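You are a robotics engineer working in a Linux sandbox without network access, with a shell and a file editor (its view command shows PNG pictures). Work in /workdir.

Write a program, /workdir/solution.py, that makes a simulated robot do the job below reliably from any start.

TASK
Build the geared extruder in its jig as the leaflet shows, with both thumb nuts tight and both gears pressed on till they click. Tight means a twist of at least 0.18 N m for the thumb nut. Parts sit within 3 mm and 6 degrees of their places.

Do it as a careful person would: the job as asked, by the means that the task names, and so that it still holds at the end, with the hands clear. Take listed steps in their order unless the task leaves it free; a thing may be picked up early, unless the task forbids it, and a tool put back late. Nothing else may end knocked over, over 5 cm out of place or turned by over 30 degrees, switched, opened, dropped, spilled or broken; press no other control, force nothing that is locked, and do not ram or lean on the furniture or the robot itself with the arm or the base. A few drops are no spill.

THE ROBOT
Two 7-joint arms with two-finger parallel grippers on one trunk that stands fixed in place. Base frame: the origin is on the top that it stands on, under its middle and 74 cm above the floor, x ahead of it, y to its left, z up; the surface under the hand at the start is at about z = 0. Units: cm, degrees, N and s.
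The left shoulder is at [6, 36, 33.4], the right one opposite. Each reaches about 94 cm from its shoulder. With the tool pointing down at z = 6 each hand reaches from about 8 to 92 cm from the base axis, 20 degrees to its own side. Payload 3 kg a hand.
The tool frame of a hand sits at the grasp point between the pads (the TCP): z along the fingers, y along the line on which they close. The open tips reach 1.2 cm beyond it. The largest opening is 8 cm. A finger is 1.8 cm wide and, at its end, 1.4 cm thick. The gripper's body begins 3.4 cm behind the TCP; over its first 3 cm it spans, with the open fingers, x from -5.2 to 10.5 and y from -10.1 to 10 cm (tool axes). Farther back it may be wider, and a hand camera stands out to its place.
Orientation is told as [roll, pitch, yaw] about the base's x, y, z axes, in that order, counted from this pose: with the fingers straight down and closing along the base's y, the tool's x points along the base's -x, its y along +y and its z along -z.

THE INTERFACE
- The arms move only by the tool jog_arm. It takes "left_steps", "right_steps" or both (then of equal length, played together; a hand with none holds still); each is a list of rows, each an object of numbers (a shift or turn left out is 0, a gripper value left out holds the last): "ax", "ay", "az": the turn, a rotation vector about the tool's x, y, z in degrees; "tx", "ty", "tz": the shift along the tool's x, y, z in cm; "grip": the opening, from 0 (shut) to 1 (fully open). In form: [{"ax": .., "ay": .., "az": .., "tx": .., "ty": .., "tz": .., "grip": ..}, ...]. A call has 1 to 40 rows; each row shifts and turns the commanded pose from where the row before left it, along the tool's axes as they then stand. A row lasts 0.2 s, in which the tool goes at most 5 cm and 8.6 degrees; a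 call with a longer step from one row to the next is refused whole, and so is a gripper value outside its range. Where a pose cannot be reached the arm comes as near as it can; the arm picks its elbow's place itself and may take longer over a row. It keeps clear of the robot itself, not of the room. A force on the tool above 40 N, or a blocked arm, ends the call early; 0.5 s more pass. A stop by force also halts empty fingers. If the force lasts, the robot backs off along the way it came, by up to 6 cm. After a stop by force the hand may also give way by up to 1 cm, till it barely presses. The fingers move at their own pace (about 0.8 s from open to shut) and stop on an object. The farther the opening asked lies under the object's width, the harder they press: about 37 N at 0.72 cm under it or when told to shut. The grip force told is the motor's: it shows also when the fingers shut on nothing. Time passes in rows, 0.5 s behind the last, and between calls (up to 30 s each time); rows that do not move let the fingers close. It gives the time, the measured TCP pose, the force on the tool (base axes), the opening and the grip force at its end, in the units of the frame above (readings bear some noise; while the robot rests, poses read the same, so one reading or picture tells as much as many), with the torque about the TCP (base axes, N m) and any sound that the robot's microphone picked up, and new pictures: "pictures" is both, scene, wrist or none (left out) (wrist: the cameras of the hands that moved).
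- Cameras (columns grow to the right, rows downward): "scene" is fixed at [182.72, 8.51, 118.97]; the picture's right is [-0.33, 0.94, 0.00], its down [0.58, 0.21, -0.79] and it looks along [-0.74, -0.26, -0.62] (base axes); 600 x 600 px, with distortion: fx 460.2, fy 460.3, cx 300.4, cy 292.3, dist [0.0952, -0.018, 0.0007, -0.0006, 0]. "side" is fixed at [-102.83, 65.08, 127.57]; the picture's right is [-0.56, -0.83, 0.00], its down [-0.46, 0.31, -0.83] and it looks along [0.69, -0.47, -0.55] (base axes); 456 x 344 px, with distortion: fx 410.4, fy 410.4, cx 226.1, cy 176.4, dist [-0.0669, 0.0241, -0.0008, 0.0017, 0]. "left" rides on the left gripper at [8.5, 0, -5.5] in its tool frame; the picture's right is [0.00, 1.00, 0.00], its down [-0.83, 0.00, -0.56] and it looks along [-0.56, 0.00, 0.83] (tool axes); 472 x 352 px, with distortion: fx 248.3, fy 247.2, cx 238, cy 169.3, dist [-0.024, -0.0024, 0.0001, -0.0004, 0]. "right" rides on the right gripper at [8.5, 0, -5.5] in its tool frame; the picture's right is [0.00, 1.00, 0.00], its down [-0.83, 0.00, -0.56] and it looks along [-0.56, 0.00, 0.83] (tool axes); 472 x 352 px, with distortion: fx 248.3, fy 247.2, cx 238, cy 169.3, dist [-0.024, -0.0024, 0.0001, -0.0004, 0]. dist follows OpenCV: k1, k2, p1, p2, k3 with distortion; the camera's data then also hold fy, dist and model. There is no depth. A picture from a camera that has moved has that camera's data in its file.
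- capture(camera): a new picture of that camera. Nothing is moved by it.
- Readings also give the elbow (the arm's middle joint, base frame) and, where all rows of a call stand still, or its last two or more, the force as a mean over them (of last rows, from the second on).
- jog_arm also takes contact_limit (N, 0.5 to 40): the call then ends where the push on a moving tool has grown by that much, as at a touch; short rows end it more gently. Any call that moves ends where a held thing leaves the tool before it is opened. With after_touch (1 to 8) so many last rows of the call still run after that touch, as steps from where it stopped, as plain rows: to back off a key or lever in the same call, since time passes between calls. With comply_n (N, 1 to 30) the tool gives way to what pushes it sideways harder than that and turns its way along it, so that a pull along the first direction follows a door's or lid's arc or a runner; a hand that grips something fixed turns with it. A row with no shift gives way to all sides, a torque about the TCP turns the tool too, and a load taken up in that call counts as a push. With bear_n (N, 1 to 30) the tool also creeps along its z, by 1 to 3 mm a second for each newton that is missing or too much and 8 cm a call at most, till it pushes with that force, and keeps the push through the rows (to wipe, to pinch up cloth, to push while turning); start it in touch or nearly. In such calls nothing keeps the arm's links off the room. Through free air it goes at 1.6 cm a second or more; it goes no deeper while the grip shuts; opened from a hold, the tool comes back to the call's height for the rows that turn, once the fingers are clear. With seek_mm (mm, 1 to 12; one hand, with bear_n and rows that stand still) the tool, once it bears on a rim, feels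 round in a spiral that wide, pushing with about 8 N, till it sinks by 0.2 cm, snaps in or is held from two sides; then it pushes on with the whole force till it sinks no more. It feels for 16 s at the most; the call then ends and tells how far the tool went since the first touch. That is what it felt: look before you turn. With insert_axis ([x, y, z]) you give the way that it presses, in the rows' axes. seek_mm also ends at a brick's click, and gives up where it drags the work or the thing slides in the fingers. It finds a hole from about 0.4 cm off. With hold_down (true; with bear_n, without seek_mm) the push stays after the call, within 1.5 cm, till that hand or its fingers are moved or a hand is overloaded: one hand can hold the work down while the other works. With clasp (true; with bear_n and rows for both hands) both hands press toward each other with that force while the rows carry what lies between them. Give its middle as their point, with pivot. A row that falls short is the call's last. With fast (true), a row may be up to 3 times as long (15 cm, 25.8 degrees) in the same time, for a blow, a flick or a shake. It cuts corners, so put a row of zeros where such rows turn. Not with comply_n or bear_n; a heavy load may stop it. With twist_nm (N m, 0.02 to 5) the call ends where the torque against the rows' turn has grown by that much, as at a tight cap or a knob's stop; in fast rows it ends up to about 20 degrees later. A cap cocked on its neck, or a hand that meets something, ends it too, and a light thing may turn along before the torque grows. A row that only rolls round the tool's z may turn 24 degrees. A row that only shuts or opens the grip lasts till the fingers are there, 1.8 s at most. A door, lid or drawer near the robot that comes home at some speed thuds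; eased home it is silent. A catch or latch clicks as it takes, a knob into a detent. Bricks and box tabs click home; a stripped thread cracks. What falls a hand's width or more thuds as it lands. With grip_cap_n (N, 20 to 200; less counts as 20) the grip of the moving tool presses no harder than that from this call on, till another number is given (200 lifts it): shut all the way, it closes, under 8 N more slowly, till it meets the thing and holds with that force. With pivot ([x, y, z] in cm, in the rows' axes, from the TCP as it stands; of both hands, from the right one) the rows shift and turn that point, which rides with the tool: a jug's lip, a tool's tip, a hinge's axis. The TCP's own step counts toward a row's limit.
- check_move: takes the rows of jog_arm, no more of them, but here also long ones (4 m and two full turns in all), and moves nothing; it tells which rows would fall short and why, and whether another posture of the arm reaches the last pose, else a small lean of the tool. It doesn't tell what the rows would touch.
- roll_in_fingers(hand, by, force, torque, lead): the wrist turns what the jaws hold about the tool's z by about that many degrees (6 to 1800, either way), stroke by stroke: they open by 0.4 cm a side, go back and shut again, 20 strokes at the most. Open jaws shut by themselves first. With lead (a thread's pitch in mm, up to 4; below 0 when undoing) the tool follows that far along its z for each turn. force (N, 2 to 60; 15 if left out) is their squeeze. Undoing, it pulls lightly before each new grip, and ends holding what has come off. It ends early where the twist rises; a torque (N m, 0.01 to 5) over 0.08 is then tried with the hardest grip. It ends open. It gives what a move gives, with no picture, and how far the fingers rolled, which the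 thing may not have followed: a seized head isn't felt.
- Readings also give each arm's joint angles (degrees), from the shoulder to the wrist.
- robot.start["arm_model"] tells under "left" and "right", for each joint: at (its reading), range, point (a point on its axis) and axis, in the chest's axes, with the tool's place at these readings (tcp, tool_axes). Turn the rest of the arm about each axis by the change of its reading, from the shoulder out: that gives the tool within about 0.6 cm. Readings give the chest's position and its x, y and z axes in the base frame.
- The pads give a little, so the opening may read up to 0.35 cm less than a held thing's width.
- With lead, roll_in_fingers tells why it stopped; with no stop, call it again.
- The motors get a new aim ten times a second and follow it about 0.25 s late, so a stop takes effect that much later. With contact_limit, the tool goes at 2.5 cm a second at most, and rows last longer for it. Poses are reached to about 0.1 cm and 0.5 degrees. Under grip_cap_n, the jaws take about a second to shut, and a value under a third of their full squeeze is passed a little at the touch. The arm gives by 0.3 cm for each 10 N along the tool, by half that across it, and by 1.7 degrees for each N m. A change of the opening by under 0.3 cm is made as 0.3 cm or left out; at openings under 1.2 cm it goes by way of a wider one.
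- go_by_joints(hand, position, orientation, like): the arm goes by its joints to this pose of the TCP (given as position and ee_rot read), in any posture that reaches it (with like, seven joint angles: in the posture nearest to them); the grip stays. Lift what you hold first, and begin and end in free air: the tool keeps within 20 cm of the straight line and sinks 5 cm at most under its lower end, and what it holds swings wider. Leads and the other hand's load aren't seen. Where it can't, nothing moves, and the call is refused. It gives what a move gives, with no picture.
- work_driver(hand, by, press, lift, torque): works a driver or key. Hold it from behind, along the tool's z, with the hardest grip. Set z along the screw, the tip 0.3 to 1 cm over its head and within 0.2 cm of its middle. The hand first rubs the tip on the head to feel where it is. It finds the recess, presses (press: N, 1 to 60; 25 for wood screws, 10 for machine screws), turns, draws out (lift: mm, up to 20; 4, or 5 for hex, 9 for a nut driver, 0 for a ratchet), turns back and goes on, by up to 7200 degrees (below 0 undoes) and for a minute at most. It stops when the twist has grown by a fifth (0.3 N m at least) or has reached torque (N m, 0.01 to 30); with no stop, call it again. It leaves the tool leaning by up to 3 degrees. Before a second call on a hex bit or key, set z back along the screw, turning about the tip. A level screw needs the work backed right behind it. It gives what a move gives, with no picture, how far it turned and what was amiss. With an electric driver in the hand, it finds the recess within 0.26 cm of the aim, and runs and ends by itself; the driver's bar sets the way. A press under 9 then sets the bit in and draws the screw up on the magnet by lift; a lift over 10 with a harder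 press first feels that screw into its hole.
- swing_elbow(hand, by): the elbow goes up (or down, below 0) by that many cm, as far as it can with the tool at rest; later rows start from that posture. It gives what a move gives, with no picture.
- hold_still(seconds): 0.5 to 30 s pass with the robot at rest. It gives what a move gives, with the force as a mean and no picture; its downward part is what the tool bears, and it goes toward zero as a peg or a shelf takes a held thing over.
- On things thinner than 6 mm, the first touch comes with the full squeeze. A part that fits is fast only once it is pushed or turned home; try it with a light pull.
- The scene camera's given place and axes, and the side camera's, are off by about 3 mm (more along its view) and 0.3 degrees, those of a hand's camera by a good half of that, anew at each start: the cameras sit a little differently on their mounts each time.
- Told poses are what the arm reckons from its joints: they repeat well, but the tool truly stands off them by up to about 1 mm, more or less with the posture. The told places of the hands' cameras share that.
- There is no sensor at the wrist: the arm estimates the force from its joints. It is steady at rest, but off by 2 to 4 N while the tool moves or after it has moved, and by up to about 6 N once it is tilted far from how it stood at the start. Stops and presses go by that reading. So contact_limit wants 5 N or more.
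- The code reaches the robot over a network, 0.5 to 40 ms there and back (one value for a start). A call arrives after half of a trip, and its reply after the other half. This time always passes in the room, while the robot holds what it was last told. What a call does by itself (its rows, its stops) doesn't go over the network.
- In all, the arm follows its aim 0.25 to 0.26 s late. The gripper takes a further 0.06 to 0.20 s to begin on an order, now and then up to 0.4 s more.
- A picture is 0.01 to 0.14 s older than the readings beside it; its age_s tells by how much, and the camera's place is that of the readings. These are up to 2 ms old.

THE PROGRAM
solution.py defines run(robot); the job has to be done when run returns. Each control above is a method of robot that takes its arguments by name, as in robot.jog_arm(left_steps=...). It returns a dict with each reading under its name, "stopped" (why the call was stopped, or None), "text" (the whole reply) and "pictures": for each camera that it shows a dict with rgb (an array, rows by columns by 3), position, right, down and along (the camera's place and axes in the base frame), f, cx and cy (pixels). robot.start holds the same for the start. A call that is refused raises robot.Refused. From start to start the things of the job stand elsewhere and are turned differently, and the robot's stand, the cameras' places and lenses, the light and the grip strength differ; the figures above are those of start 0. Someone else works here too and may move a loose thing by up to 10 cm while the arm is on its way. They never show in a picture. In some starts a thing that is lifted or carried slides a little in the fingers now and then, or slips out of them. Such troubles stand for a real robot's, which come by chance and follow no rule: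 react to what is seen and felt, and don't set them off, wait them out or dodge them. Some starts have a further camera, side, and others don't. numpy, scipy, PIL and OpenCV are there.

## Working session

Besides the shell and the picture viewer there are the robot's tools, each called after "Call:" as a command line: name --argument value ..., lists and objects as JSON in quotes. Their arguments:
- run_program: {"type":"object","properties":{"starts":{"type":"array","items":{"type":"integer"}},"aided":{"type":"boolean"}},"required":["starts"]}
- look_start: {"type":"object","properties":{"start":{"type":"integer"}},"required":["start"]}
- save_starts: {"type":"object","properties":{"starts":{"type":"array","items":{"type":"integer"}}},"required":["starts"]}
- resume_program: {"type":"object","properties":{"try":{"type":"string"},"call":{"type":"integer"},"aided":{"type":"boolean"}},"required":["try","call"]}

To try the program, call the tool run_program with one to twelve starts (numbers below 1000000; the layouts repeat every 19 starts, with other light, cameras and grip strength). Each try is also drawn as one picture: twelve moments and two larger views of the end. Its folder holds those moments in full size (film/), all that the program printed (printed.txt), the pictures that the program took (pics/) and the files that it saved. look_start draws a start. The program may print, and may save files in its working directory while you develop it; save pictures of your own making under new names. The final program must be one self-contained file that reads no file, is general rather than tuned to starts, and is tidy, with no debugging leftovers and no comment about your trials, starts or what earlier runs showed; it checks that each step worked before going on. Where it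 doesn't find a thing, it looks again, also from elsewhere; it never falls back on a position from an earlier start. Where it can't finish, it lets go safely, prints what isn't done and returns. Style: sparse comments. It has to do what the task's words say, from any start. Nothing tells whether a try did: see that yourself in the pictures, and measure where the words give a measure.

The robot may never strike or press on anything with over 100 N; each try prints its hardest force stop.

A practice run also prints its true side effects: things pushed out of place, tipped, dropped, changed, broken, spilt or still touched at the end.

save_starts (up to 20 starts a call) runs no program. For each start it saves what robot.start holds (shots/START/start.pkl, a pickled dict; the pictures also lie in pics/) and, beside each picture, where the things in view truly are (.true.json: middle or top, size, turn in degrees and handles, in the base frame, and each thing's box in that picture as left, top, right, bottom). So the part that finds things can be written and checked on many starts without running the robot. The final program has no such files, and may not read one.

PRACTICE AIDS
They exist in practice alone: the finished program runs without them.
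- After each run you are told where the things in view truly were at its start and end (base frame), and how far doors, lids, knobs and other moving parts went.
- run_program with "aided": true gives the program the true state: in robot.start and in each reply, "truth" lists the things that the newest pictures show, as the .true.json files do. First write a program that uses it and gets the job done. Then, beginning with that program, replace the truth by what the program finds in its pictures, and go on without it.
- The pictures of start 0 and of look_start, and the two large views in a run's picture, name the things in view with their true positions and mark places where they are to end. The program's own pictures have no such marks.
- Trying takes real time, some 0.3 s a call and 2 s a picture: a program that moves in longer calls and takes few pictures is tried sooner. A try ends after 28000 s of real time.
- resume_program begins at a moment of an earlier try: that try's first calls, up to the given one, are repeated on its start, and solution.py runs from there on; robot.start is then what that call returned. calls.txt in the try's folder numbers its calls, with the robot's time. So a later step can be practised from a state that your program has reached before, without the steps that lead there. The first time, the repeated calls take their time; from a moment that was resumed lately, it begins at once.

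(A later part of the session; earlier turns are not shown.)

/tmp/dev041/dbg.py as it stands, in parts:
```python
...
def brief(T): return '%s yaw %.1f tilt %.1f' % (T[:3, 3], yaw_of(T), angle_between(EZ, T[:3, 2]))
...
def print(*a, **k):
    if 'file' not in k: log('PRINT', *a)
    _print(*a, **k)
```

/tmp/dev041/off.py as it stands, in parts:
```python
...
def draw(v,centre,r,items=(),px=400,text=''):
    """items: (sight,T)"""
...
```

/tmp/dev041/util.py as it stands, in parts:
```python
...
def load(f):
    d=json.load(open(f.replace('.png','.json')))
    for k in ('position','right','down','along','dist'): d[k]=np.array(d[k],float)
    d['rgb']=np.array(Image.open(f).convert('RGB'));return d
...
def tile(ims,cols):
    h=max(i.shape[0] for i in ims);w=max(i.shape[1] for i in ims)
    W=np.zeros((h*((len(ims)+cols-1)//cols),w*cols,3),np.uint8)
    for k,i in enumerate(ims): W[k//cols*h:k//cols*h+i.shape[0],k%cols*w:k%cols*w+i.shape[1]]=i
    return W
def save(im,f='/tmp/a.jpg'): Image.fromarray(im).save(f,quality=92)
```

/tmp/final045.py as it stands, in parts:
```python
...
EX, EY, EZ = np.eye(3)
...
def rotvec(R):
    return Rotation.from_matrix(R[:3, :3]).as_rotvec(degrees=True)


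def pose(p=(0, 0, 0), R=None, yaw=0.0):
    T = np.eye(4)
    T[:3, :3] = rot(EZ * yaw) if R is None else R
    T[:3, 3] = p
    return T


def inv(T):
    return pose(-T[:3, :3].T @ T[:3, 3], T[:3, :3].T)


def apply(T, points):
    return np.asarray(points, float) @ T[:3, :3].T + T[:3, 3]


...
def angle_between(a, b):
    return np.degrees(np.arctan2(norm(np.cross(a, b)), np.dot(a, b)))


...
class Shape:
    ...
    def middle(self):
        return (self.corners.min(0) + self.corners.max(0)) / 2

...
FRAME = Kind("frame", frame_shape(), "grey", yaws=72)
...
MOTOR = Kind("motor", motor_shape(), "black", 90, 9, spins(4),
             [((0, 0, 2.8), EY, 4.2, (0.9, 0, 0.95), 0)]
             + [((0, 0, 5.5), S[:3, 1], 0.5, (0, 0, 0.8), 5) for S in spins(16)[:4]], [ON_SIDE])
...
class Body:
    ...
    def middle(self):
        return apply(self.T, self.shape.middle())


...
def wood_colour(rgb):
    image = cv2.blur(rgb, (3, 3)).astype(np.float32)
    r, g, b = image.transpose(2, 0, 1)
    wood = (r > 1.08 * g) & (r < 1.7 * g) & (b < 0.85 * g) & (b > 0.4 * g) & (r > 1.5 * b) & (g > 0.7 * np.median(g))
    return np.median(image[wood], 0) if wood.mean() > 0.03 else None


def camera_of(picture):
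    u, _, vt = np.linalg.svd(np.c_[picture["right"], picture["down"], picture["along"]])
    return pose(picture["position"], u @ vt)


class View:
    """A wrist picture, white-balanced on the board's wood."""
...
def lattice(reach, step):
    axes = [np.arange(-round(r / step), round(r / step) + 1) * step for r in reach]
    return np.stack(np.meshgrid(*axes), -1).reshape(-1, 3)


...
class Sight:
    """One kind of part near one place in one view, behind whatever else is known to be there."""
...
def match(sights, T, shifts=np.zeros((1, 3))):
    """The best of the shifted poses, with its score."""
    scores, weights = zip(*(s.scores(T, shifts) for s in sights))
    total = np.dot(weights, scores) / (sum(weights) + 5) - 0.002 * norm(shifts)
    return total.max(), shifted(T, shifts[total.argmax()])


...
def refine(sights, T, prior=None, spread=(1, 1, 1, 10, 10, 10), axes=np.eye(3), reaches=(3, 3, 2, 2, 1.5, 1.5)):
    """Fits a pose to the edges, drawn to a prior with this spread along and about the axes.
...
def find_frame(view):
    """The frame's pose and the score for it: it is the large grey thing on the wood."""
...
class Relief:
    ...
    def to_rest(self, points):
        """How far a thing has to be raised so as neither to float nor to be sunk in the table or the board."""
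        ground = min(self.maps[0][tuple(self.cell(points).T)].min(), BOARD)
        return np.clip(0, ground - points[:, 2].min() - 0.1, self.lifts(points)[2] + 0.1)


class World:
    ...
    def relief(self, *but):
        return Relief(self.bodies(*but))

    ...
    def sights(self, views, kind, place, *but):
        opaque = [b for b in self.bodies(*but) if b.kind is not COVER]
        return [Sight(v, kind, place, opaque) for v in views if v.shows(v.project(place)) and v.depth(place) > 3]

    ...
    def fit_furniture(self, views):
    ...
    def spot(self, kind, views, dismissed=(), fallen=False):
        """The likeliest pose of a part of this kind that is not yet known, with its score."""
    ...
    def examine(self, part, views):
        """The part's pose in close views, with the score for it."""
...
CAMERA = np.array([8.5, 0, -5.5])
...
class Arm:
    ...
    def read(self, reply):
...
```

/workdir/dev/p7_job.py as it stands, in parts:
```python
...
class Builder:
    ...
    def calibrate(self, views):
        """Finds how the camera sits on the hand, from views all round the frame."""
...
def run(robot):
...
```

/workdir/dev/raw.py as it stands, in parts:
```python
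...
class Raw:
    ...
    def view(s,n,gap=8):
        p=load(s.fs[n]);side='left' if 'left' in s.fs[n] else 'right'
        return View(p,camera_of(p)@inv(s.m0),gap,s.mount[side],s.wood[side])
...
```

```bash
cd /workdir && sed -n 552,856p solution.py
```

```text
    def blobs(self, colour, z, least, most, known=()):
        """Where patches of the colour, of an area in this range, lie at height z."""
        mask = (self.tint(colour) > 0.5) & (cv2.erode(self.depth_map(known), disc(4)) > 999)
        found = []
        for darker in (np.inf, 80, 55) if colour == "black" else (np.inf,):
            patches = (mask & (self.image[..., 0] < darker)).astype(np.uint8)
            _, _, stats, centres = cv2.connectedComponentsWithStats(patches)
            for count, centre in zip(stats[1:, 4], centres[1:]):
                if count >= 12 and self.shows(centre, 5):
                    p = self.on_level(centre, z)
                    if least < count * (self.depth(p) / self.focal[0]) ** 2 < most:
                        found.append(p)
        return found

    def nearest_edges(self, image, pixels, normals, reach):
        """The offset to the likeliest edge along each normal, and the trust in it."""
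        steps = np.arange(-reach - 1, reach + 1.01, 0.5)
        profile = 0
        for side in (-1, 0, 1):
            grid = (pixels + side * normals[:, ::-1] * [1, -1])[:, None] + steps[:, None] * normals[:, None]
            profile = profile + np.atleast_3d(cv2.remap(image, grid.astype(np.float32), None, cv2.INTER_CUBIC)) / 3
        slope = norm(profile[:, 2:] - profile[:, :-2])
        steps, inner = steps[2:-2], slope[:, 1:-1]
        peak = (inner >= slope[:, 2:]) & (inner > slope[:, :-2])
        best = (peak * inner / (inner + 30) * np.exp(-0.5 * (steps / (0.7 * reach)) ** 2)).argmax(1)
        rows = np.arange(len(best))
        before, top, after = (slope[rows, best + i] for i in range(3))
        offset = steps[best] + 0.25 * ((before - after) / np.minimum(before - 2 * top + after, -1e-6)).clip(-1, 1)
        return offset, peak[rows, best] * ramp(top, 1.5 * self.noise + 1, 1.5 * self.noise + 9)


def disc(radius):
    return cv2.getStructuringElement(cv2.MORPH_ELLIPSE, (2 * radius + 1,) * 2)


def lattice(reach, step):
    axes = [np.arange(-round(r / step), round(r / step) + 1) * step for r in reach]
    return np.stack(np.meshgrid(*axes), -1).reshape(-1, 3)


def thinned(array, most):
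    return array[::len(array) // most + 1]


class Sight:
    """One kind of part near one place in one view, behind whatever else is known to be there."""

    def __init__(self, view, kind, place, others, slack=2.0):
        self.view, self.kind, self.shape = view, kind, kind.shape
        radius = 1.5 * (kind.shape.radius() + slack) * view.focal[0] / max(view.depth(place), 3)
        box = (view.project(place) + [[-radius], [radius]]).clip(0, view.size)
        self.blocked = view.depth_map(others, box)
        self.tint = view.tint(kind.colour) if any(kind.shape.tinted) else None

    def _clear(self, pixels, depth):
        return self.view.shows(pixels) & (0.98 * depth < self.view.at(self.blocked, pixels))

    def edges(self, T, most=2000):
        """The edge points in sight, their pixels and their normals in the picture."""
        eye = apply(inv(T), self.view.T[:3, 3])
        points, tangents = (thinned(a, most) for a in self.shape.edges_from(eye))
        world = apply(T, points)
        pixels = self.view.project(world)
        along = self.view.project(apply(T, points + 0.01 * tangents)) - pixels
        normals = unit(along)[:, ::-1] * [1, -1]
        seen = self._clear(pixels, self.view.depth(world)) & ~self.shape.hides(points, eye)
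        if self.kind.colour == "coil":
            rays = self.view.rays(np.stack([pixels + normals, pixels - normals])) @ T[:3, :3]
            seen &= np.isinf(self.shape.cast(eye, rays).min(-1)).any(0)
        return world[seen], pixels[seen], normals[seen]

    def share(self, T):
        """How much of the part is in the picture and not behind other things."""
        points = apply(T, thinned(self.shape.wire, 60))
        return self._clear(self.view.project(points), self.view.depth(points) - 0.5).mean()

    def _patches(self, T):
        """Pixels that should have the part's colour, and pixels round it that should not."""
        corners = self.view.project(apply(T, self.shape.corners))
        step = max(1.0, np.sqrt(np.prod(np.ptp(corners, axis=0) + 1)) / 22)
        low, high = corners.min(0) - 2 * step, corners.max(0) + 3 * step
        pixels = np.stack(np.meshgrid(*(np.arange(a, b, step) for a, b in zip(low, high))), -1)
        hits = self.shape.cast(apply(inv(T), self.view.T[:3, 3]), self.view.rays(pixels) @ T[:3, :3])
        depth = hits.min(-1)
        solid = np.isfinite(depth)
        inside = solid & np.array(self.shape.tinted)[hits.argmin(-1)]
        around = (cv2.dilate(inside.astype(np.uint8), disc(2)) > 0) & ~inside
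        clear = self._clear(pixels, np.where(solid, depth, self.view.depth(apply(T, self.shape.corners)).min()))
        return pixels[inside & clear], pixels[around & clear]

    def scores(self, T, shifts=np.zeros((1, 3))):
        """How well the picture bears out the pose under each shift (0 to 1), and the weight of that."""
        view = self.view
        _, pixels, normals = self.edges(T, 300)
        if len(pixels) < 12:
            return np.zeros(len(shifts)), 0.0
        middle = apply(T, self.shape.middle())
        moves = np.rint(view.project(middle + shifts) - view.project(middle))
        _, first, back = np.unique(moves @ [1, 4096], return_index=True, return_inverse=True)
        moves = moves[first][:, None]
        bins = np.rint(np.arctan2(normals[:, 1], normals[:, 0]) * BINS / np.pi).astype(int) % BINS
        x, y = np.moveaxis(np.rint(pixels + moves).astype(int).clip(0, view.size - 1), -1, 0)
        score = view.edges[bins, y, x].mean(1)
        if self.tint is not None:
            inside, around = self._patches(T)
            if min(len(inside), len(around)) > 3:
                means = [view.at(self.tint, thinned(p, 120) + moves).mean(1) for p in (inside, around)]
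                share = 0.45 * min(1.0, len(inside) / 60)
                score = (1 - share) * score + share * (means[0] - means[1])
        return score[back], len(pixels)


def match(sights, T, shifts=np.zeros((1, 3))):
    """The best of the shifted poses, with its score."""
    scores, weights = zip(*(s.scores(T, shifts) for s in sights))
    total = np.dot(weights, scores) / (sum(weights) + 5) - 0.002 * norm(shifts)
    return total.max(), shifted(T, shifts[total.argmax()])


def turned(shape, T, R):
    """The pose with the same middle and the orientation R."""
    return pose(apply(T, shape.middle()) - R @ shape.middle(), R)


def climb(sights, T, axes, free, turns=(16, 8, 4)):
    """Improves a pose by turns about the axes and by shifts along the free directions."""
    shape = sights[0].shape
    for turn in turns:
        step = 0.04 + 0.008 * turn
        shifts = lattice([4 * step * (i < len(free)) for i in range(3)], step)[:, :len(free)] @ np.array(free)
        for _ in range(5):
            options = [np.eye(3)] + [rot(axis * turn * side) for axis in axes for side in (1, -1)]
            results = [match(sights, turned(shape, T, R @ T[:3, :3]), shifts) for R in options]
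            best = int(np.argmax([r[0] - 0.003 * (i > 0) for i, r in enumerate(results)]))
            score, T = results[best]
            if best == 0:
                break
    return score, T


def edge_equations(sight, T, reach):
    """Offsets of the picture's edges from the model's, their weights and their change with a shift of each point."""
    view = sight.view
    world, pixels, normals = sight.edges(T)
    if len(world) < 8:
        return np.zeros((0, 3)), np.zeros(0), np.zeros(0), np.zeros((0, 3))
    image = cv2.GaussianBlur(sight.tint, (0, 0), 1) * 100 if sight.kind.colour == "coil" else view.image
    offset, trust = view.nearest_edges(image, pixels, normals, reach)
    slope = np.stack([np.sum((view.project(world + 1e-3 * e) - pixels) * normals, 1) for e in np.eye(3)], 1) / 1e-3
    return world, offset, trust / (1 + (offset / (0.4 * reach)) ** 2) ** 2, slope


def refine(sights, T, prior=None, spread=(1, 1, 1, 10, 10, 10), axes=np.eye(3), reaches=(3, 3, 2, 2, 1.5, 1.5)):
    """Fits a pose to the edges, drawn to a prior with this spread along and about the axes.

    The arm's small errors are allowed for in all views but the last, which the result agrees with."""
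    shape = sights[0].shape
    prior = T if prior is None else prior
    drift = np.zeros((len(sights), 3))
    stiffness = 1 / np.r_[spread, np.full(drift.size - 3, 0.03), np.full(3, 0.003)] ** 2
    for reach in reaches:
        middle = apply(T, shape.middle())
        away = np.r_[(middle - apply(prior, shape.middle())) @ axes, rotvec(T @ inv(prior)) @ axes, drift.ravel()]
        H, b = np.diag(stiffness), -stiffness * away
        for i, sight in enumerate(sights):
            world, offset, weight, slope = edge_equations(sight, shifted(T, drift[i]), reach)
            J = np.zeros((len(world), len(b)))
            J[:, :6] = np.c_[slope @ axes, np.radians(np.cross(world - middle, slope)) @ axes]
            J[:, 6 + 3 * i:9 + 3 * i] = slope
            H += J.T @ (J * weight[:, None])
            b += J.T @ (weight * offset)
        step = np.linalg.solve(H, b)
        T = shifted(turned(shape, T, rot(axes @ step[3:6]) @ T[:3, :3]), axes @ step[:3])
        drift += step[6:].reshape(-1, 3)
    return T


def calibrate(views, T, mount):
    """Fits the camera's place on the hand together with the frame's pose, from views all round it."""
    sights = [Sight(view, FRAME, T[:3, 3], []) for view in views]
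    stiffness = 1 / np.r_[[1, 1, 0.01, 0.01, 0.01, 5], [0.3] * 3, [0.3] * 3, [0.02] * 3 * len(views)] ** 2
    offsets = [match([sight], T, lattice((1.5, 1.5, 0), 0.06))[1][:3, 3] - T[:3, 3] for sight in sights]
    total = np.r_[np.zeros(12), np.ravel(offsets)]
    for reach in (4, 4, 3, 3, 2, 2, 1.5, 1.5):
        total[:6] = 0, 0, T[2, 3] - BOARD, *rotvec(swing(EZ, T[:3, 2]))
        H, b = np.diag(stiffness), -stiffness * total
        for i, sight in enumerate(sights):
            camera = sight.view.T = sight.view.tool @ mount
            own = slice(12 + 3 * i, 15 + 3 * i)
            world, offset, weight, slope = edge_equations(sight, shifted(T, total[own]), reach)
            J = np.zeros((len(world), len(b)))
            J[:, :6] = np.c_[slope, np.radians(np.cross(world - T[:3, 3], slope))]
            J[:, 6:9] = -slope @ camera[:3, :3]
            J[:, 9:12] = -np.radians(np.cross(world - camera[:3, 3], slope)) @ camera[:3, :3]
            J[:, own] = slope
            H += J.T @ (J * weight[:, None])
            b += J.T @ (weight * offset)
        step = np.linalg.solve(H, b)
        total += step
        T = pose(T[:3, 3] + step[:3], rot(step[3:6]) @ T[:3, :3])
        mount = mount @ pose(step[6:9], rot(step[9:12]))
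    return T, mount


# ---------------------------------------------------------------- what is where

WANTED = (COVER, WHEEL, IDLER, GUIDE, BEARING, BEARING, SHAFT, PINION, SPRING, NUT, NUT, MOTOR)
HOLDERS = {BEARING: [(22.5, -9, 0.8), (28, -9, 0.8)], SHAFT: [(16.5, -9, 0.18)], COVER: [(0, -15, 1.0)]}
PATCHES = {WHEEL: (8, 70), IDLER: (1.5, 20), GUIDE: (0.5, 6), BEARING: (0.5, 4), SHAFT: (0.3, 2.5), PINION: (1.5, 9),
           SPRING: (0.6, 5), COVER: (15, 120), MOTOR: (0.5, 35), NUT: (1.5, 14)}


def find_frame(view):
    """The frame's pose and the score for it: it is the large grey thing on the wood."""
    found = []
    for place in view.blobs("grey", BOARD + DECK, 50, 220):
        sights = [Sight(view, FRAME, place, [])]
        shifts = lattice((3.5, 3.5, 0), 0.25)
        tries = [match(sights, pose([*place[:2], BOARD], R), shifts) for R in FRAME.upright]
        found += [climb(sights, T, [EZ], [EX, EY], (2, 1)) for _, T in sorted(tries, key=lambda t: -t[0])[:4]]
    return best_of(found)


class Relief:
    """The height of whatever stands on the table, as it is and widened by each of the margins."""
    CELL, CORNER, SIZE = 0.1, np.array([-10, -50]), np.array([1150, 900])
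    MARGINS = (0, 1, 2, 4, 10)

    def __init__(self, bodies, pole=99):
        heights = np.zeros(self.SIZE, np.float32)
        for radius, top in ((4.5, 6), (2.5, pole)):  # the robot's camera pole
            cv2.circle(heights, self.cell(np.zeros(2))[::-1].tolist(), int(radius / self.CELL), top, -1)
        for body in bodies:
            for solid in body.shape.solids:
                corners = apply(body.T, solid[2])
                (x0, y0), (x1, y1) = self.cell(corners.min(0)), self.cell(corners.max(0)) + 1
                eye = np.r_[corners.mean(0)[:2], 1e4]
                x, y = np.mgrid[x0:x1, y0:y1] * self.CELL
                rays = np.stack([x + self.CORNER[0], y + self.CORNER[1], 0 * x], -1) - eye
                hit = body.shape.cast(apply(inv(body.T), eye), rays @ body.T[:3, :3], solid)[..., 0]
                heights[x0:x1, y0:y1] = np.maximum(heights[x0:x1, y0:y1], eye[2] * (1 - hit))
        self.maps = [heights]
        for more in np.diff(self.MARGINS):
            self.maps.append(cv2.dilate(self.maps[-1], disc(more)))

    def cell(self, points):
        return np.rint((points[..., :2] - self.CORNER) / self.CELL).astype(int).clip(0, self.SIZE - 1)

    def lifts(self, points):
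        """For each margin, how far each set of points has to be raised to be clear."""
        x, y = np.moveaxis(self.cell(points), -1, 0)
        return np.array([(heights[x, y] - points[..., 2]).max(-1) for heights in self.maps])

    def to_rest(self, points):
        """How far a thing has to be raised so as neither to float nor to be sunk in the table or the board."""
        ground = min(self.maps[0][tuple(self.cell(points).T)].min(), BOARD)
        return np.clip(0, ground - points[:, 2].min() - 0.1, self.lifts(points)[2] + 0.1)


class World:
    def __init__(self, kit):
        self.frame, self.board = Body(FRAME, kit), Body(KIT_BOARD, kit)
        self.leaflet = Body(LEAFLET, kit @ pose((0, -27, -0.4)))
        self.parts = []

    def bodies(self, *but):
        return [b for b in [self.frame, self.board, self.leaflet] + self.parts if b not in but]

    def relief(self, *but):
        return Relief(self.bodies(*but))

    def loose(self, kind=None):
        return [p for p in self.parts if p.seat is None and kind in (None, p.kind)]

    def move_kit(self, T):
        self.frame.T = T
        if norm((T - self.board.T)[:3, 3]) > 0.4:
            self.board.T = T
        for part in self.parts:
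            if part.seat is not None:
                part.T = T @ part.seat

    def beyond_board(self, place):
        x, y, _ = apply(inv(self.board.T), place)
        return max(abs(x) - 34, abs(y + 7.5) - 17)

    @staticmethod
    def resting(kind, place, R, ground):
        """The part with its middle over this place, lying on the ground."""
        T = pose(place - R @ kind.shape.middle(), R)
        return shifted(T, EZ * (ground - apply(T, kind.shape.corners)[:, 2].min()))

    def sights(self, views, kind, place, *but):
        opaque = [b for b in self.bodies(*but) if b.kind is not COVER]
        return [Sight(v, kind, place, opaque) for v in views if v.shows(v.project(place)) and v.depth(place) > 3]

    def hidden_share(self, part, eye):
        """How much of the part other things hide from this eye."""
        points = apply(part.T, thinned(part.shape.wire, 24))
        near = [b for b in self.bodies(part, self.board) if b.kind is not COVER
                and norm(b.middle() - part.middle()) < b.shape.radius() + 6]
        hidden = [b.shape.hides(apply(inv(b.T), points), apply(inv(b.T), eye)) for b in near]
        return np.any(hidden, 0).mean()

    def fit_furniture(self, views):
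```

```bash
cd /workdir && cat > /tmp/t216.py <<'E'
exec(open('dev/raw.py').read())
import time
r=Raw('049_start216')
print(brief(r.T), brief(r.Tr), r.wood)
w=World(r.T)
vs=[r.view(n) for n in (19,21,24,27)]
w.fit_furniture([r.view(6)]+vs);print('board',brief(w.board.T))
sc,T0=w.spot(MOTOR,vs);print('spot %.2f'%sc,brief(T0),apply(T0,MOTOR.shape.middle()))
ims=[]
for ns in ((43,46),(54,56),(128,130),(133,135),(140,143),(183,186),(189,192),(256,259)):
    vs=[r.view(n) for n in ns]
    b=Body(MOTOR,T0);w.parts=[b]
    sc,T=w.examine(b,vs)
    sg=w.sights(vs,MOTOR,b.middle(),b)
    if not sg: print(ns,'none');continue
    print(ns,'%.2f'%sc,brief(T),apply(T,MOTOR.shape.middle()),'raw %.2f'%match(sg,T)[0],'rest %.2f'%w.relief(b).to_rest(apply(T,MOTOR.shape.wire)))
    ims+=[draw(s.view,b.middle(),70,[(s,T)],400,str(ns)) for s in sg]
save(tile(ims[:12],4))
E
python3 /tmp/t216.py
```

```text
[47.85  6.15  0.8 ] yaw 0.1 tilt 0.0 [47.93  6.15  0.8 ] yaw 0.2 tilt 0.0 {'left': array([178.5, 149. , 110.5], dtype=float32), 'right': array([176., 149., 110.], dtype=float32)}
board [47.88  6.17  0.72] yaw 0.1 tilt 0.0
spot 0.56 [84.17 -6.6   0.57] yaw 60.9 tilt 15.6 [84.94 -6.98  3.66]
(43, 46) 0.32 [84.72 -6.8   0.76] yaw 51.3 tilt 0.0 [84.72 -6.8   3.96] raw 0.35 rest 0.00
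(54, 56) 0.36 [84.17 -6.63  1.03] yaw 61.6 tilt 10.9 [84.68 -6.97  4.17] raw 0.50 rest -0.51
(128, 130) 0.42 [84.69 -6.93  0.76] yaw 58.8 tilt 0.0 [84.69 -6.93  3.96] raw 0.43 rest 0.00
(133, 135) 0.37 [84.6  -6.91  0.76] yaw 61.5 tilt 0.0 [84.6  -6.91  3.96] raw 0.38 rest -0.00
(140, 143) none
(183, 186) 0.63 [84.15 -6.65  0.37] yaw 61.7 tilt 12.3 [84.75 -6.96  3.5 ] raw 0.65 rest 0.00
(189, 192) 0.34 [84.65 -6.89  0.76] yaw 61.2 tilt 0.0 [84.65 -6.89  3.96] raw 0.35 rest 0.00
(256, 259) 0.32 [83.85 -6.79  1.54] yaw 61.8 tilt 12.9 [84.45 -7.18  4.66] raw 0.46 rest -0.99
```

View /tmp/a.jpg

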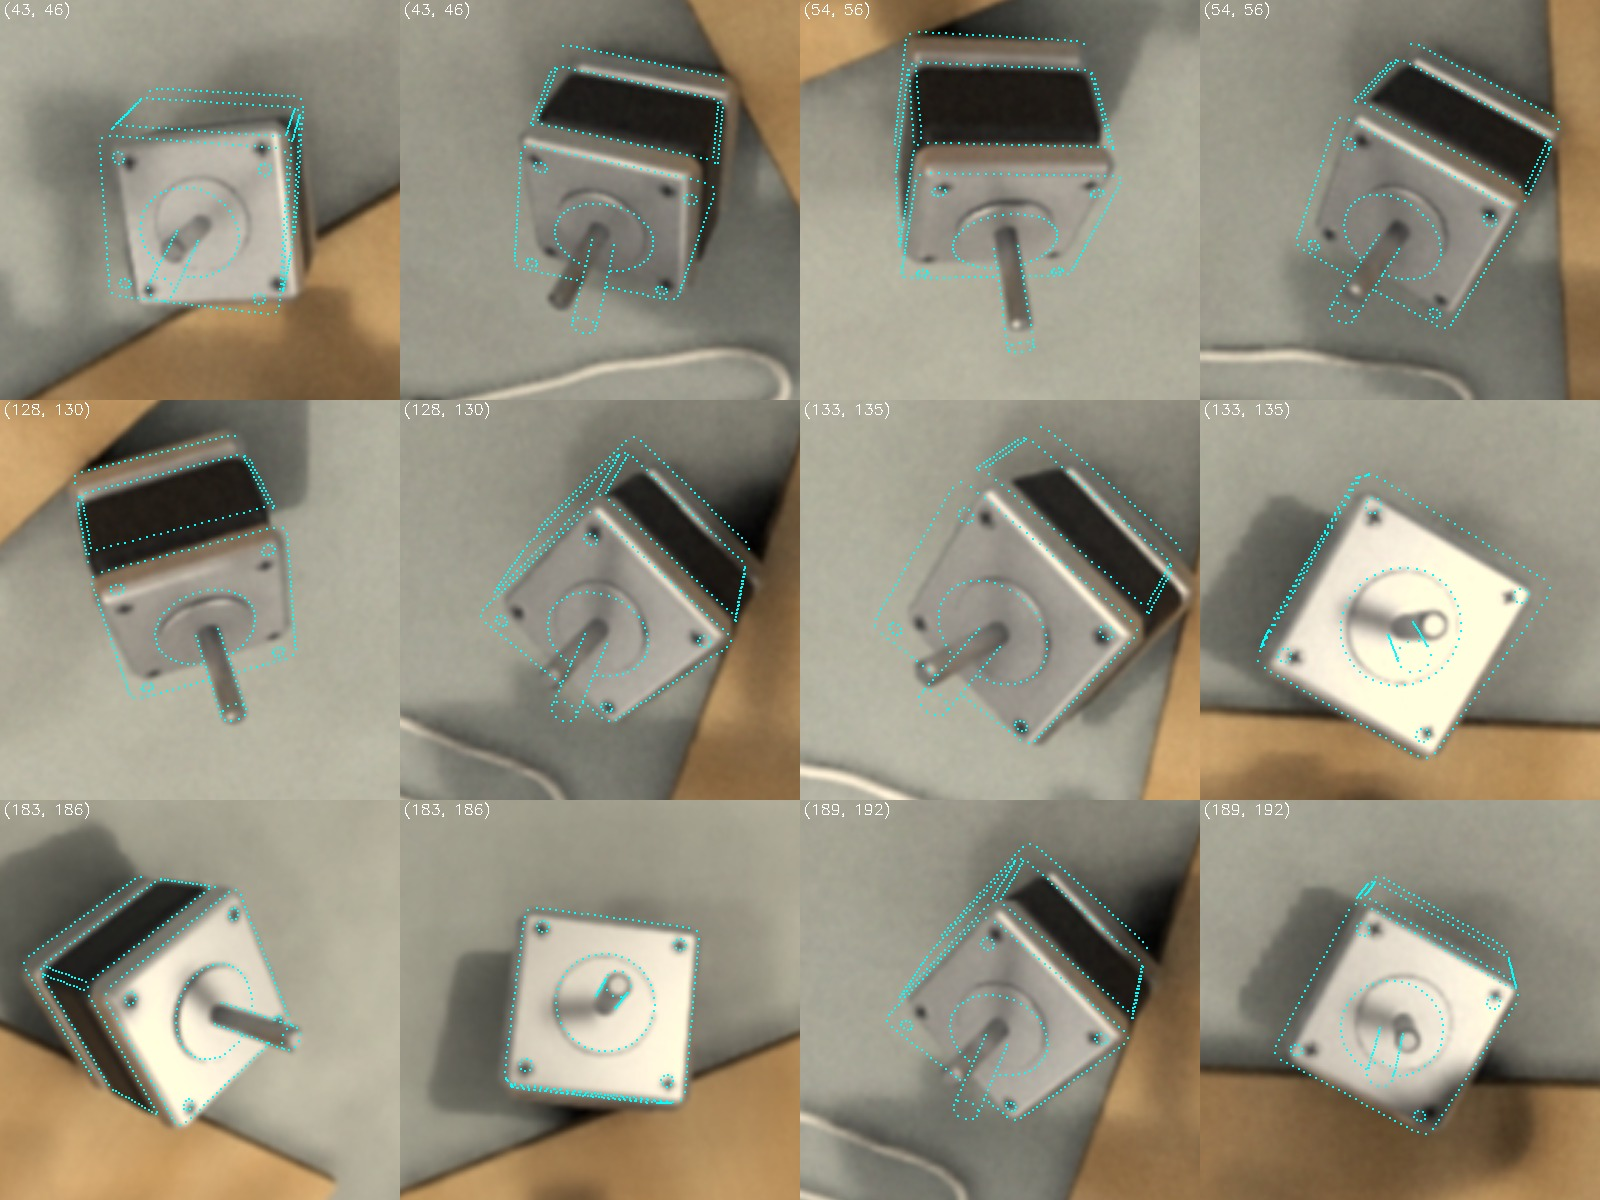

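```bash
cd /workdir && cat > /tmp/t216b.py <<'E'
exec(open('dev/raw.py').read())
r=Raw('049_start216')
for s in r.mount: print(s,r.mount[s][:3,3],rotvec(inv(r.m0)@r.mount[s]))
w=World(r.T)
vs=[r.view(n) for n in (19,21,24,27)]
w.fit_furniture([r.view(6)]+vs)
sc,T0=w.spot(MOTOR,vs)
b=Body(MOTOR,T0);w.parts=[b]
sc,G=w.examine(b,[r.view(n) for n in (183,186)]);print(brief(G))
for ns in ((43,46),(54,56),(128,130),(133,135),(183,186),(189,192),(256,259),(199,),(264,)):
    vs=[r.view(n) for n in ns];sg=w.sights(vs,MOTOR,b.middle(),b)
    if not sg: continue
    R=refine(sg,match(sg,G,lattice((.5,.5,.3),.06))[1])
    print(ns,'at G %.2f'%match(sg,G)[0],'refit %.2f'%match(sg,R)[0],apply(R,MOTOR.shape.middle()),'tilt %.1f'%angle_between(EZ,R[:3,2]))
    for s in sg:
        sc,T=match([s],G,lattice((.8,.8,0),.04));print('     single %.2f'%sc,T[:3,3]-G[:3,3],'eye',s.view.T[:3,3])
E
python3 /tmp/t216b.py; sed -n 1,60p runs/049_start216/calls.txt | tr '\n' ';'
```

```text
left [ 8.48  0.08 -5.7 ] [-0.11 -0.07 -0.18]
right [ 8.35 -0.1  -5.83] [-0.06 -0.07  0.09]
[84.15 -6.65  0.37] yaw 61.7 tilt 12.3
(43, 46) at G 0.25 refit 0.43 [84.62 -6.89  3.87] tilt 12.6
     single 0.52 [-0.24  0.12  0.  ] eye [ 88.24 -13.58  17.91]
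     single 0.50 [0.2  0.48 0.  ] eye [ 77.34 -15.68  14.96]
(54, 56) at G 0.27 refit 0.45 [85.1  -7.02  3.65] tilt 11.2
     single 0.59 [ 0.52 -0.08  0.  ] eye [73.79 -5.12 14.43]
     single 0.48 [0.   0.56 0.  ] eye [ 80.56 -16.69  15.14]
(128, 130) at G 0.24 refit 0.44 [85.04 -7.07  3.72] tilt 12.2
     single 0.61 [ 0.4 -0.2  0. ] eye [74.97 -2.1  15.16]
     single 0.50 [-0.08  0.44  0.  ] eye [ 83.18 -16.4   15.92]
(133, 135) at G 0.22 refit 0.45 [84.38 -6.79  3.8 ] tilt 13.1
     single 0.57 [-0.2   0.52  0.  ] eye [ 80.16 -14.2   15.33]
     single 0.54 [-0.4  -0.12  0.  ] eye [86.99 -5.54 17.85]
(183, 186) at G 0.65 refit 0.60 [84.66 -6.81  3.64] tilt 14.0
     single 0.64 [-0.04  0.    0.  ] eye [85.53  2.19 16.9 ]
     single 0.69 [-0.08  0.08  0.  ] eye [86.32 -6.28 19.71]
(189, 192) at G 0.25 refit 0.35 [84.45 -6.82  3.64] tilt 13.6
     single 0.49 [-0.08  0.48  0.  ] eye [ 83.07 -16.77  16.22]
     single 0.57 [-0.4  -0.04  0.  ] eye [89.91 -8.12 18.75]
(256, 259) at G 0.28 refit 0.45 [84.59 -7.01  3.85] tilt 12.7
     single 0.47 [-0.08  0.48  0.  ] eye [ 83.13 -17.04  15.91]
     single 0.53 [-0.24 -0.04  0.  ] eye [89.86 -8.1  18.64]
(199,) at G 0.32 refit 0.62 [84.1  -6.97  2.88] tilt 15.0
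     single 0.52 [-0.4  0.   0. ] eye [89.93 -8.16 18.72]
1 1.3 s jog_arm;2 2.4 s jog_arm;3 5.3 s jog_arm;4 7.9 s jog_arm;5 8.7 s jog_arm;6 12.0 s jog_arm;7 12.7 s jog_arm;8 14.7 s jog_arm;9 15.5 s jog_arm;10 19.1 s jog_arm;11 19.9 s jog_arm;12 23.3 s jog_arm;13 24.1 s jog_arm;14 30.7 s jog_arm;15 31.4 s jog_arm;16 33.6 s jog_arm;17 34.4 s jog_arm;18 36.6 s jog_arm;19 37.4 s jog_arm;20 39.2 s jog_arm;21 40.0 s swing_elbow;22 40.8 s jog_arm;23 74.9 s jog_arm;24 80.6 s jog_arm;25 81.4 s jog_arm;26 83.4 s jog_arm;27 84.2 s jog_arm;28 87.8 s jog_arm;29 88.5 s jog_arm;30 92.0 s jog_arm;31 93.3 s swing_elbow;32 94.1 s jog_arm;33 98.0 s jog_arm;34 98.7 s jog_arm;35 102.2 s jog_arm;36 102.9 s jog_arm;37 112.0 s jog_arm;38 112.8 s jog_arm;39 114.6 s jog_arm;40 115.3 s jog_arm;41 145.3 s jog_arm;42 146.0 s jog_arm;43 149.9 s jog_arm;44 150.6 s jog_arm;45 185.4 s jog_arm;46 186.2 s jog_arm;47 190.0 s jog_arm;48 190.8 s jog_arm;49 224.9 s jog_arm;50 225.6 s jog_arm;51 228.9 s jog_arm;52 229.6 s jog_arm;53 238.5 s jog_arm;54 239.2 s jog_arm;55 241.5 s jog_arm;56 242.2 s jog_arm;57 244.5 s jog_arm;58 245.2 s jog_arm;59 246.8 s jog_arm;60 247.6 s jog_arm;
```

```bash
cd /workdir && cat runs/049_start216/pics/000_right.json runs/049_start216/pics/032_right.json runs/049_start216/pics/009_left.json | tr -d ' \n' | cut -c1-1500; echo; cat > /tmp/t216c.py <<'E'
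exec(open('dev/raw.py').read())
r=Raw('049_start216')
ims=[]
for ns,T in (((9,11,14,16),r.T),((32,34,37,41),r.Tr)):
    for n in ns:
        v=r.view(n);s=Sight(v,FRAME,T[:3,3],[])
        sc,B=match([s],T,lattice((.8,.8,0),.04))
        print(n,'at T %.2f best %.2f'%(match([s],T)[0],sc),B[:3,3]-T[:3,3],'eye',v.T[:3,3])
        ims.append(draw(v,apply(T,(0,0,2)),150,[(s,T)],400,str(n)))
save(tile(ims[4:],2))
r.mount={k:r.m0 for k in r.mount}
for n in (9,11,14,16,32,34,37,41):
    v=r.view(n);s=Sight(v,FRAME,r.T[:3,3],[]);T=pose((47.7,6,.8))
    sc,B=match([s],T,lattice((1.5,1.5,0),.04));R=refine([s],B,spread=(1,1,1,.01,.01,5))
    print('nominal',n,'%.2f'%sc,B[:3,3]-T[:3,3],'refit %.2f'%match([s],R)[0],R[:3,3]-T[:3,3],'in cam',(R[:3,3]-T[:3,3])@v.T[:3,:3])
E
python3 /tmp/t216c.py
```

```text
{"position":[41.66,-14.77,36.27],"right":[-0.0003,1.0,0.0005],"down":[0.8268,-0.0,0.5625],"along":[0.5625,0.0005,-0.8268],"f":248.3,"cx":238.0,"cy":169.3,"fy":247.2,"dist":[-0.024,-0.0024,0.0001,-0.0004,0],"model":"radial","age_s":0.04}{"position":[45.17,6.18,20.37],"right":[0.0036,1.0,0.0048],"down":[0.9872,-0.0043,0.1596],"along":[0.1596,0.0042,-0.9872],"f":248.3,"cx":238.0,"cy":169.3,"fy":247.2,"dist":[-0.024,-0.0024,0.0001,-0.0004,0],"model":"radial","age_s":0.046}{"position":[44.98,6.13,20.36],"right":[0.0027,1.0,0.0019],"down":[0.9867,-0.003,0.1628],"along":[0.1628,0.0014,-0.9867],"f":248.3,"cx":238.0,"cy":169.3,"fy":247.2,"dist":[-0.024,-0.0024,0.0001,-0.0004,0],"model":"radial","age_s":0.048}

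9 at T 0.69 best 0.69 [0. 0. 0.] eye [45.08  6.21 20.54]
11 at T 0.69 best 0.69 [0. 0. 0.] eye [38.26  6.11 17.87]
14 at T 0.71 best 0.71 [0. 0. 0.] eye [47.83 15.71 17.81]
16 at T 0.67 best 0.67 [0. 0. 0.] eye [57.1   6.9  17.88]
32 at T 0.45 best 0.46 [0.04 0.   0.  ] eye [45.45  6.08 20.61]
34 at T 0.47 best 0.48 [-0.08  0.    0.  ] eye [38.47  6.04 18.02]
37 at T 0.40 best 0.46 [-0.04  0.16  0.  ] eye [47.78 -3.08 17.97]
41 at T 0.40 best 0.45 [ 0.   -0.12  0.  ] eye [57.1   5.43 17.93]
nominal 9 0.66 [0.   0.04 0.  ] refit 0.69 [ 0.01  0.09 -0.17] in cam [ 0.09 -0.02  0.17]
nominal 11 0.62 [0.   0.04 0.  ] refit 0.69 [ 0.1   0.1  -0.24] in cam [ 0.09 -0.06  0.26]
nominal 14 0.68 [0.04 0.32 0.  ] refit 0.70 [ 0.08  0.19 -0.23] in cam [ 0.08 -0.29  0.09]
nominal 16 0.64 [0.28 0.2  0.  ] refit 0.67 [ 0.19  0.2  -0.24] in cam [-0.18 -0.3   0.09]
nominal 32 0.38 [0.  0.4 0. ] refit 0.41 [ 0.01  0.38 -0.33] in cam [ 0.37 -0.05  0.33]
nominal 34 0.41 [-0.4  0.2  0. ] refit 0.35 [-0.37  0.17 -0.15] in cam [ 0.17 -0.38 -0.08]
nominal 37 0.40 [ 0.2  -0.24  0.  ] refit 0.38 [ 0.2  -0.26 -0.01] in cam [-0.2  -0.22 -0.14]
nominal 41 0.41 [ 0.56 -0.08  0.  ] refit 0.40 [ 0.49  0.01 -0.18] in cam [-0.05 -0.51 -0.12]
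```

View /tmp/a.jpg

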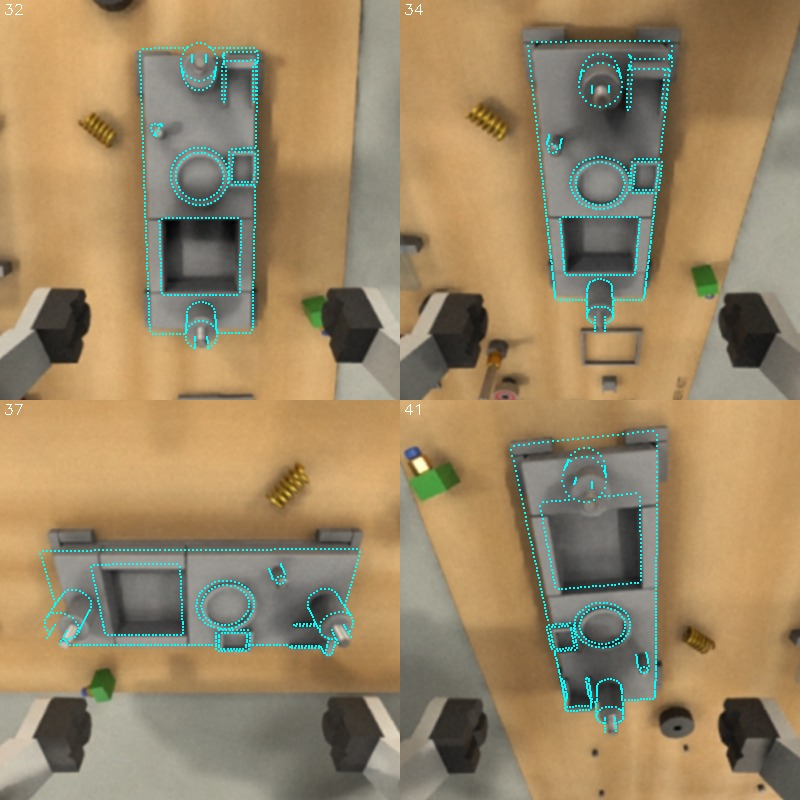

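```bash
cd /workdir && nproc && cat > /tmp/tcal.py <<'E'
exec(open('/workdir/dev/off.py').read())
import multiprocessing as mp,time
R=np.c_[[0,1,0],[-.83,0,-.56],[-.56,0,.83]];u,_,vt=np.linalg.svd(R);m0=pose(CAMERA,u@vt)
def one(run):
    fs={int(f.split('/')[-1].split('_')[0]):f for f in glob.glob(run+'/pics/*.png') if '/000_' not in f};out=[];T=None
    for side,k in (('left',5),('right',4)):
        ps=[load(fs[n]) for n in sorted(fs) if side in fs[n]][:k]
        if len(ps)<k: continue
        wood=np.median([wood_colour(p['rgb']) for p in ps],0)
        mk=lambda:[View(p,camera_of(p)@inv(m0),8,m0,wood) for p in ps]
        if T is None: T=find_frame(mk()[0])[1]
        res=[]
        for off in (0,-.5,.5,-1,1):
            vs=mk();t=time.time();F,m=calibrate(vs,T,m0@pose(EZ*off))
            sg=[Sight(v,FRAME,F[:3,3],[]) for v in vs]
            res.append((np.mean([match([s],F,lattice((.1,.1,0),.05))[0] for s in sg]),(inv(m0)@m)[:3,3],F))
        b=max(res,key=lambda r:r[0]);T=b[2]
        out.append('%s %-5s %s  plain z %.2f best %s%s'%(run[-12:],side,np.array([r[0] for r in res]),res[0][1][2],b[1],'  <<<' if b[0]>res[0][0]+.02 else ''))
    return out
runs=[r for p in ('042','045','046','049') for r in sorted(glob.glob('/workdir/runs/%s_*'%p))]
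with mp.Pool(4) as P:
    for o in P.imap(one,runs): print('\n'.join(o),flush=True)
E
OMP_NUM_THREADS=1 OPENBLAS_NUM_THREADS=1 timeout 570 python3 /tmp/tcal.py > /tmp/tcal.txt 2>&1; wc -l /tmp/tcal.txt; grep '<<<' /tmp/tcal.txt; grep -E "206|216" /tmp/tcal.txt; python3 - <<'E'
import re,numpy as np
z=[];s=[]
for l in open('/tmp/tcal.txt'):
    m=re.findall(r'\[([^\]]*)\]',l)
    if len(m)==2: z.append([float(x) for x in m[1].split()]);s.append([float(x) for x in m[0].split()])
z=np.array(z);s=np.array(s);print('std',z.std(0),'z pct',np.percentile(z[:,2],[0,2,10,50,90,98,100]),'best score',np.percentile(s.max(1),[0,5,50,100]))
E
```

```text
2
94 /tmp/tcal.txt
042_start168 left  [0.59 0.65 0.52 0.64 0.37]  plain z -0.45 best [ 0.09 -0.06 -0.6 ]  <<<
045_start185 left  [0.62 0.66 0.42 0.66 0.35]  plain z -0.51 best [-0.03  0.11 -0.61]  <<<
045_start196 left  [0.58 0.63 0.38 0.63 0.34]  plain z -0.58 best [-0.05  0.2  -0.8 ]  <<<
046_start199 right [0.52 0.55 0.44 0.55 0.27]  plain z -0.38 best [-0.08  0.02 -0.49]  <<<
046_start206 right [0.46 0.51 0.33 0.51 0.26]  plain z -0.44 best [ 0.03  0.04 -0.67]  <<<
046_start207 left  [0.65 0.67 0.58 0.67 0.39]  plain z -0.45 best [ 0.05 -0.01 -0.52]  <<<
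049_start216 right [0.46 0.64 0.34 0.62 0.28]  plain z -0.19 best [-0.2   0.24 -0.89]  <<<
046_start206 left  [0.68 0.67 0.66 0.67 0.4 ]  plain z -0.23 best [ 0.06  0.27 -0.23]
046_start206 right [0.46 0.51 0.33 0.51 0.26]  plain z -0.44 best [ 0.03  0.04 -0.67]  <<<
049_start216 left  [0.65 0.65 0.64 0.65 0.42]  plain z -0.16 best [ 0.08  0.13 -0.16]
049_start216 right [0.46 0.64 0.34 0.62 0.28]  plain z -0.19 best [-0.2   0.24 -0.89]  <<<
std [0.09866314 0.11398002 0.23842894] z pct [-0.89   -0.6882 -0.454  -0.08    0.144   0.2712  0.35  ] best score [0.36   0.5065 0.62   0.7   ]
```

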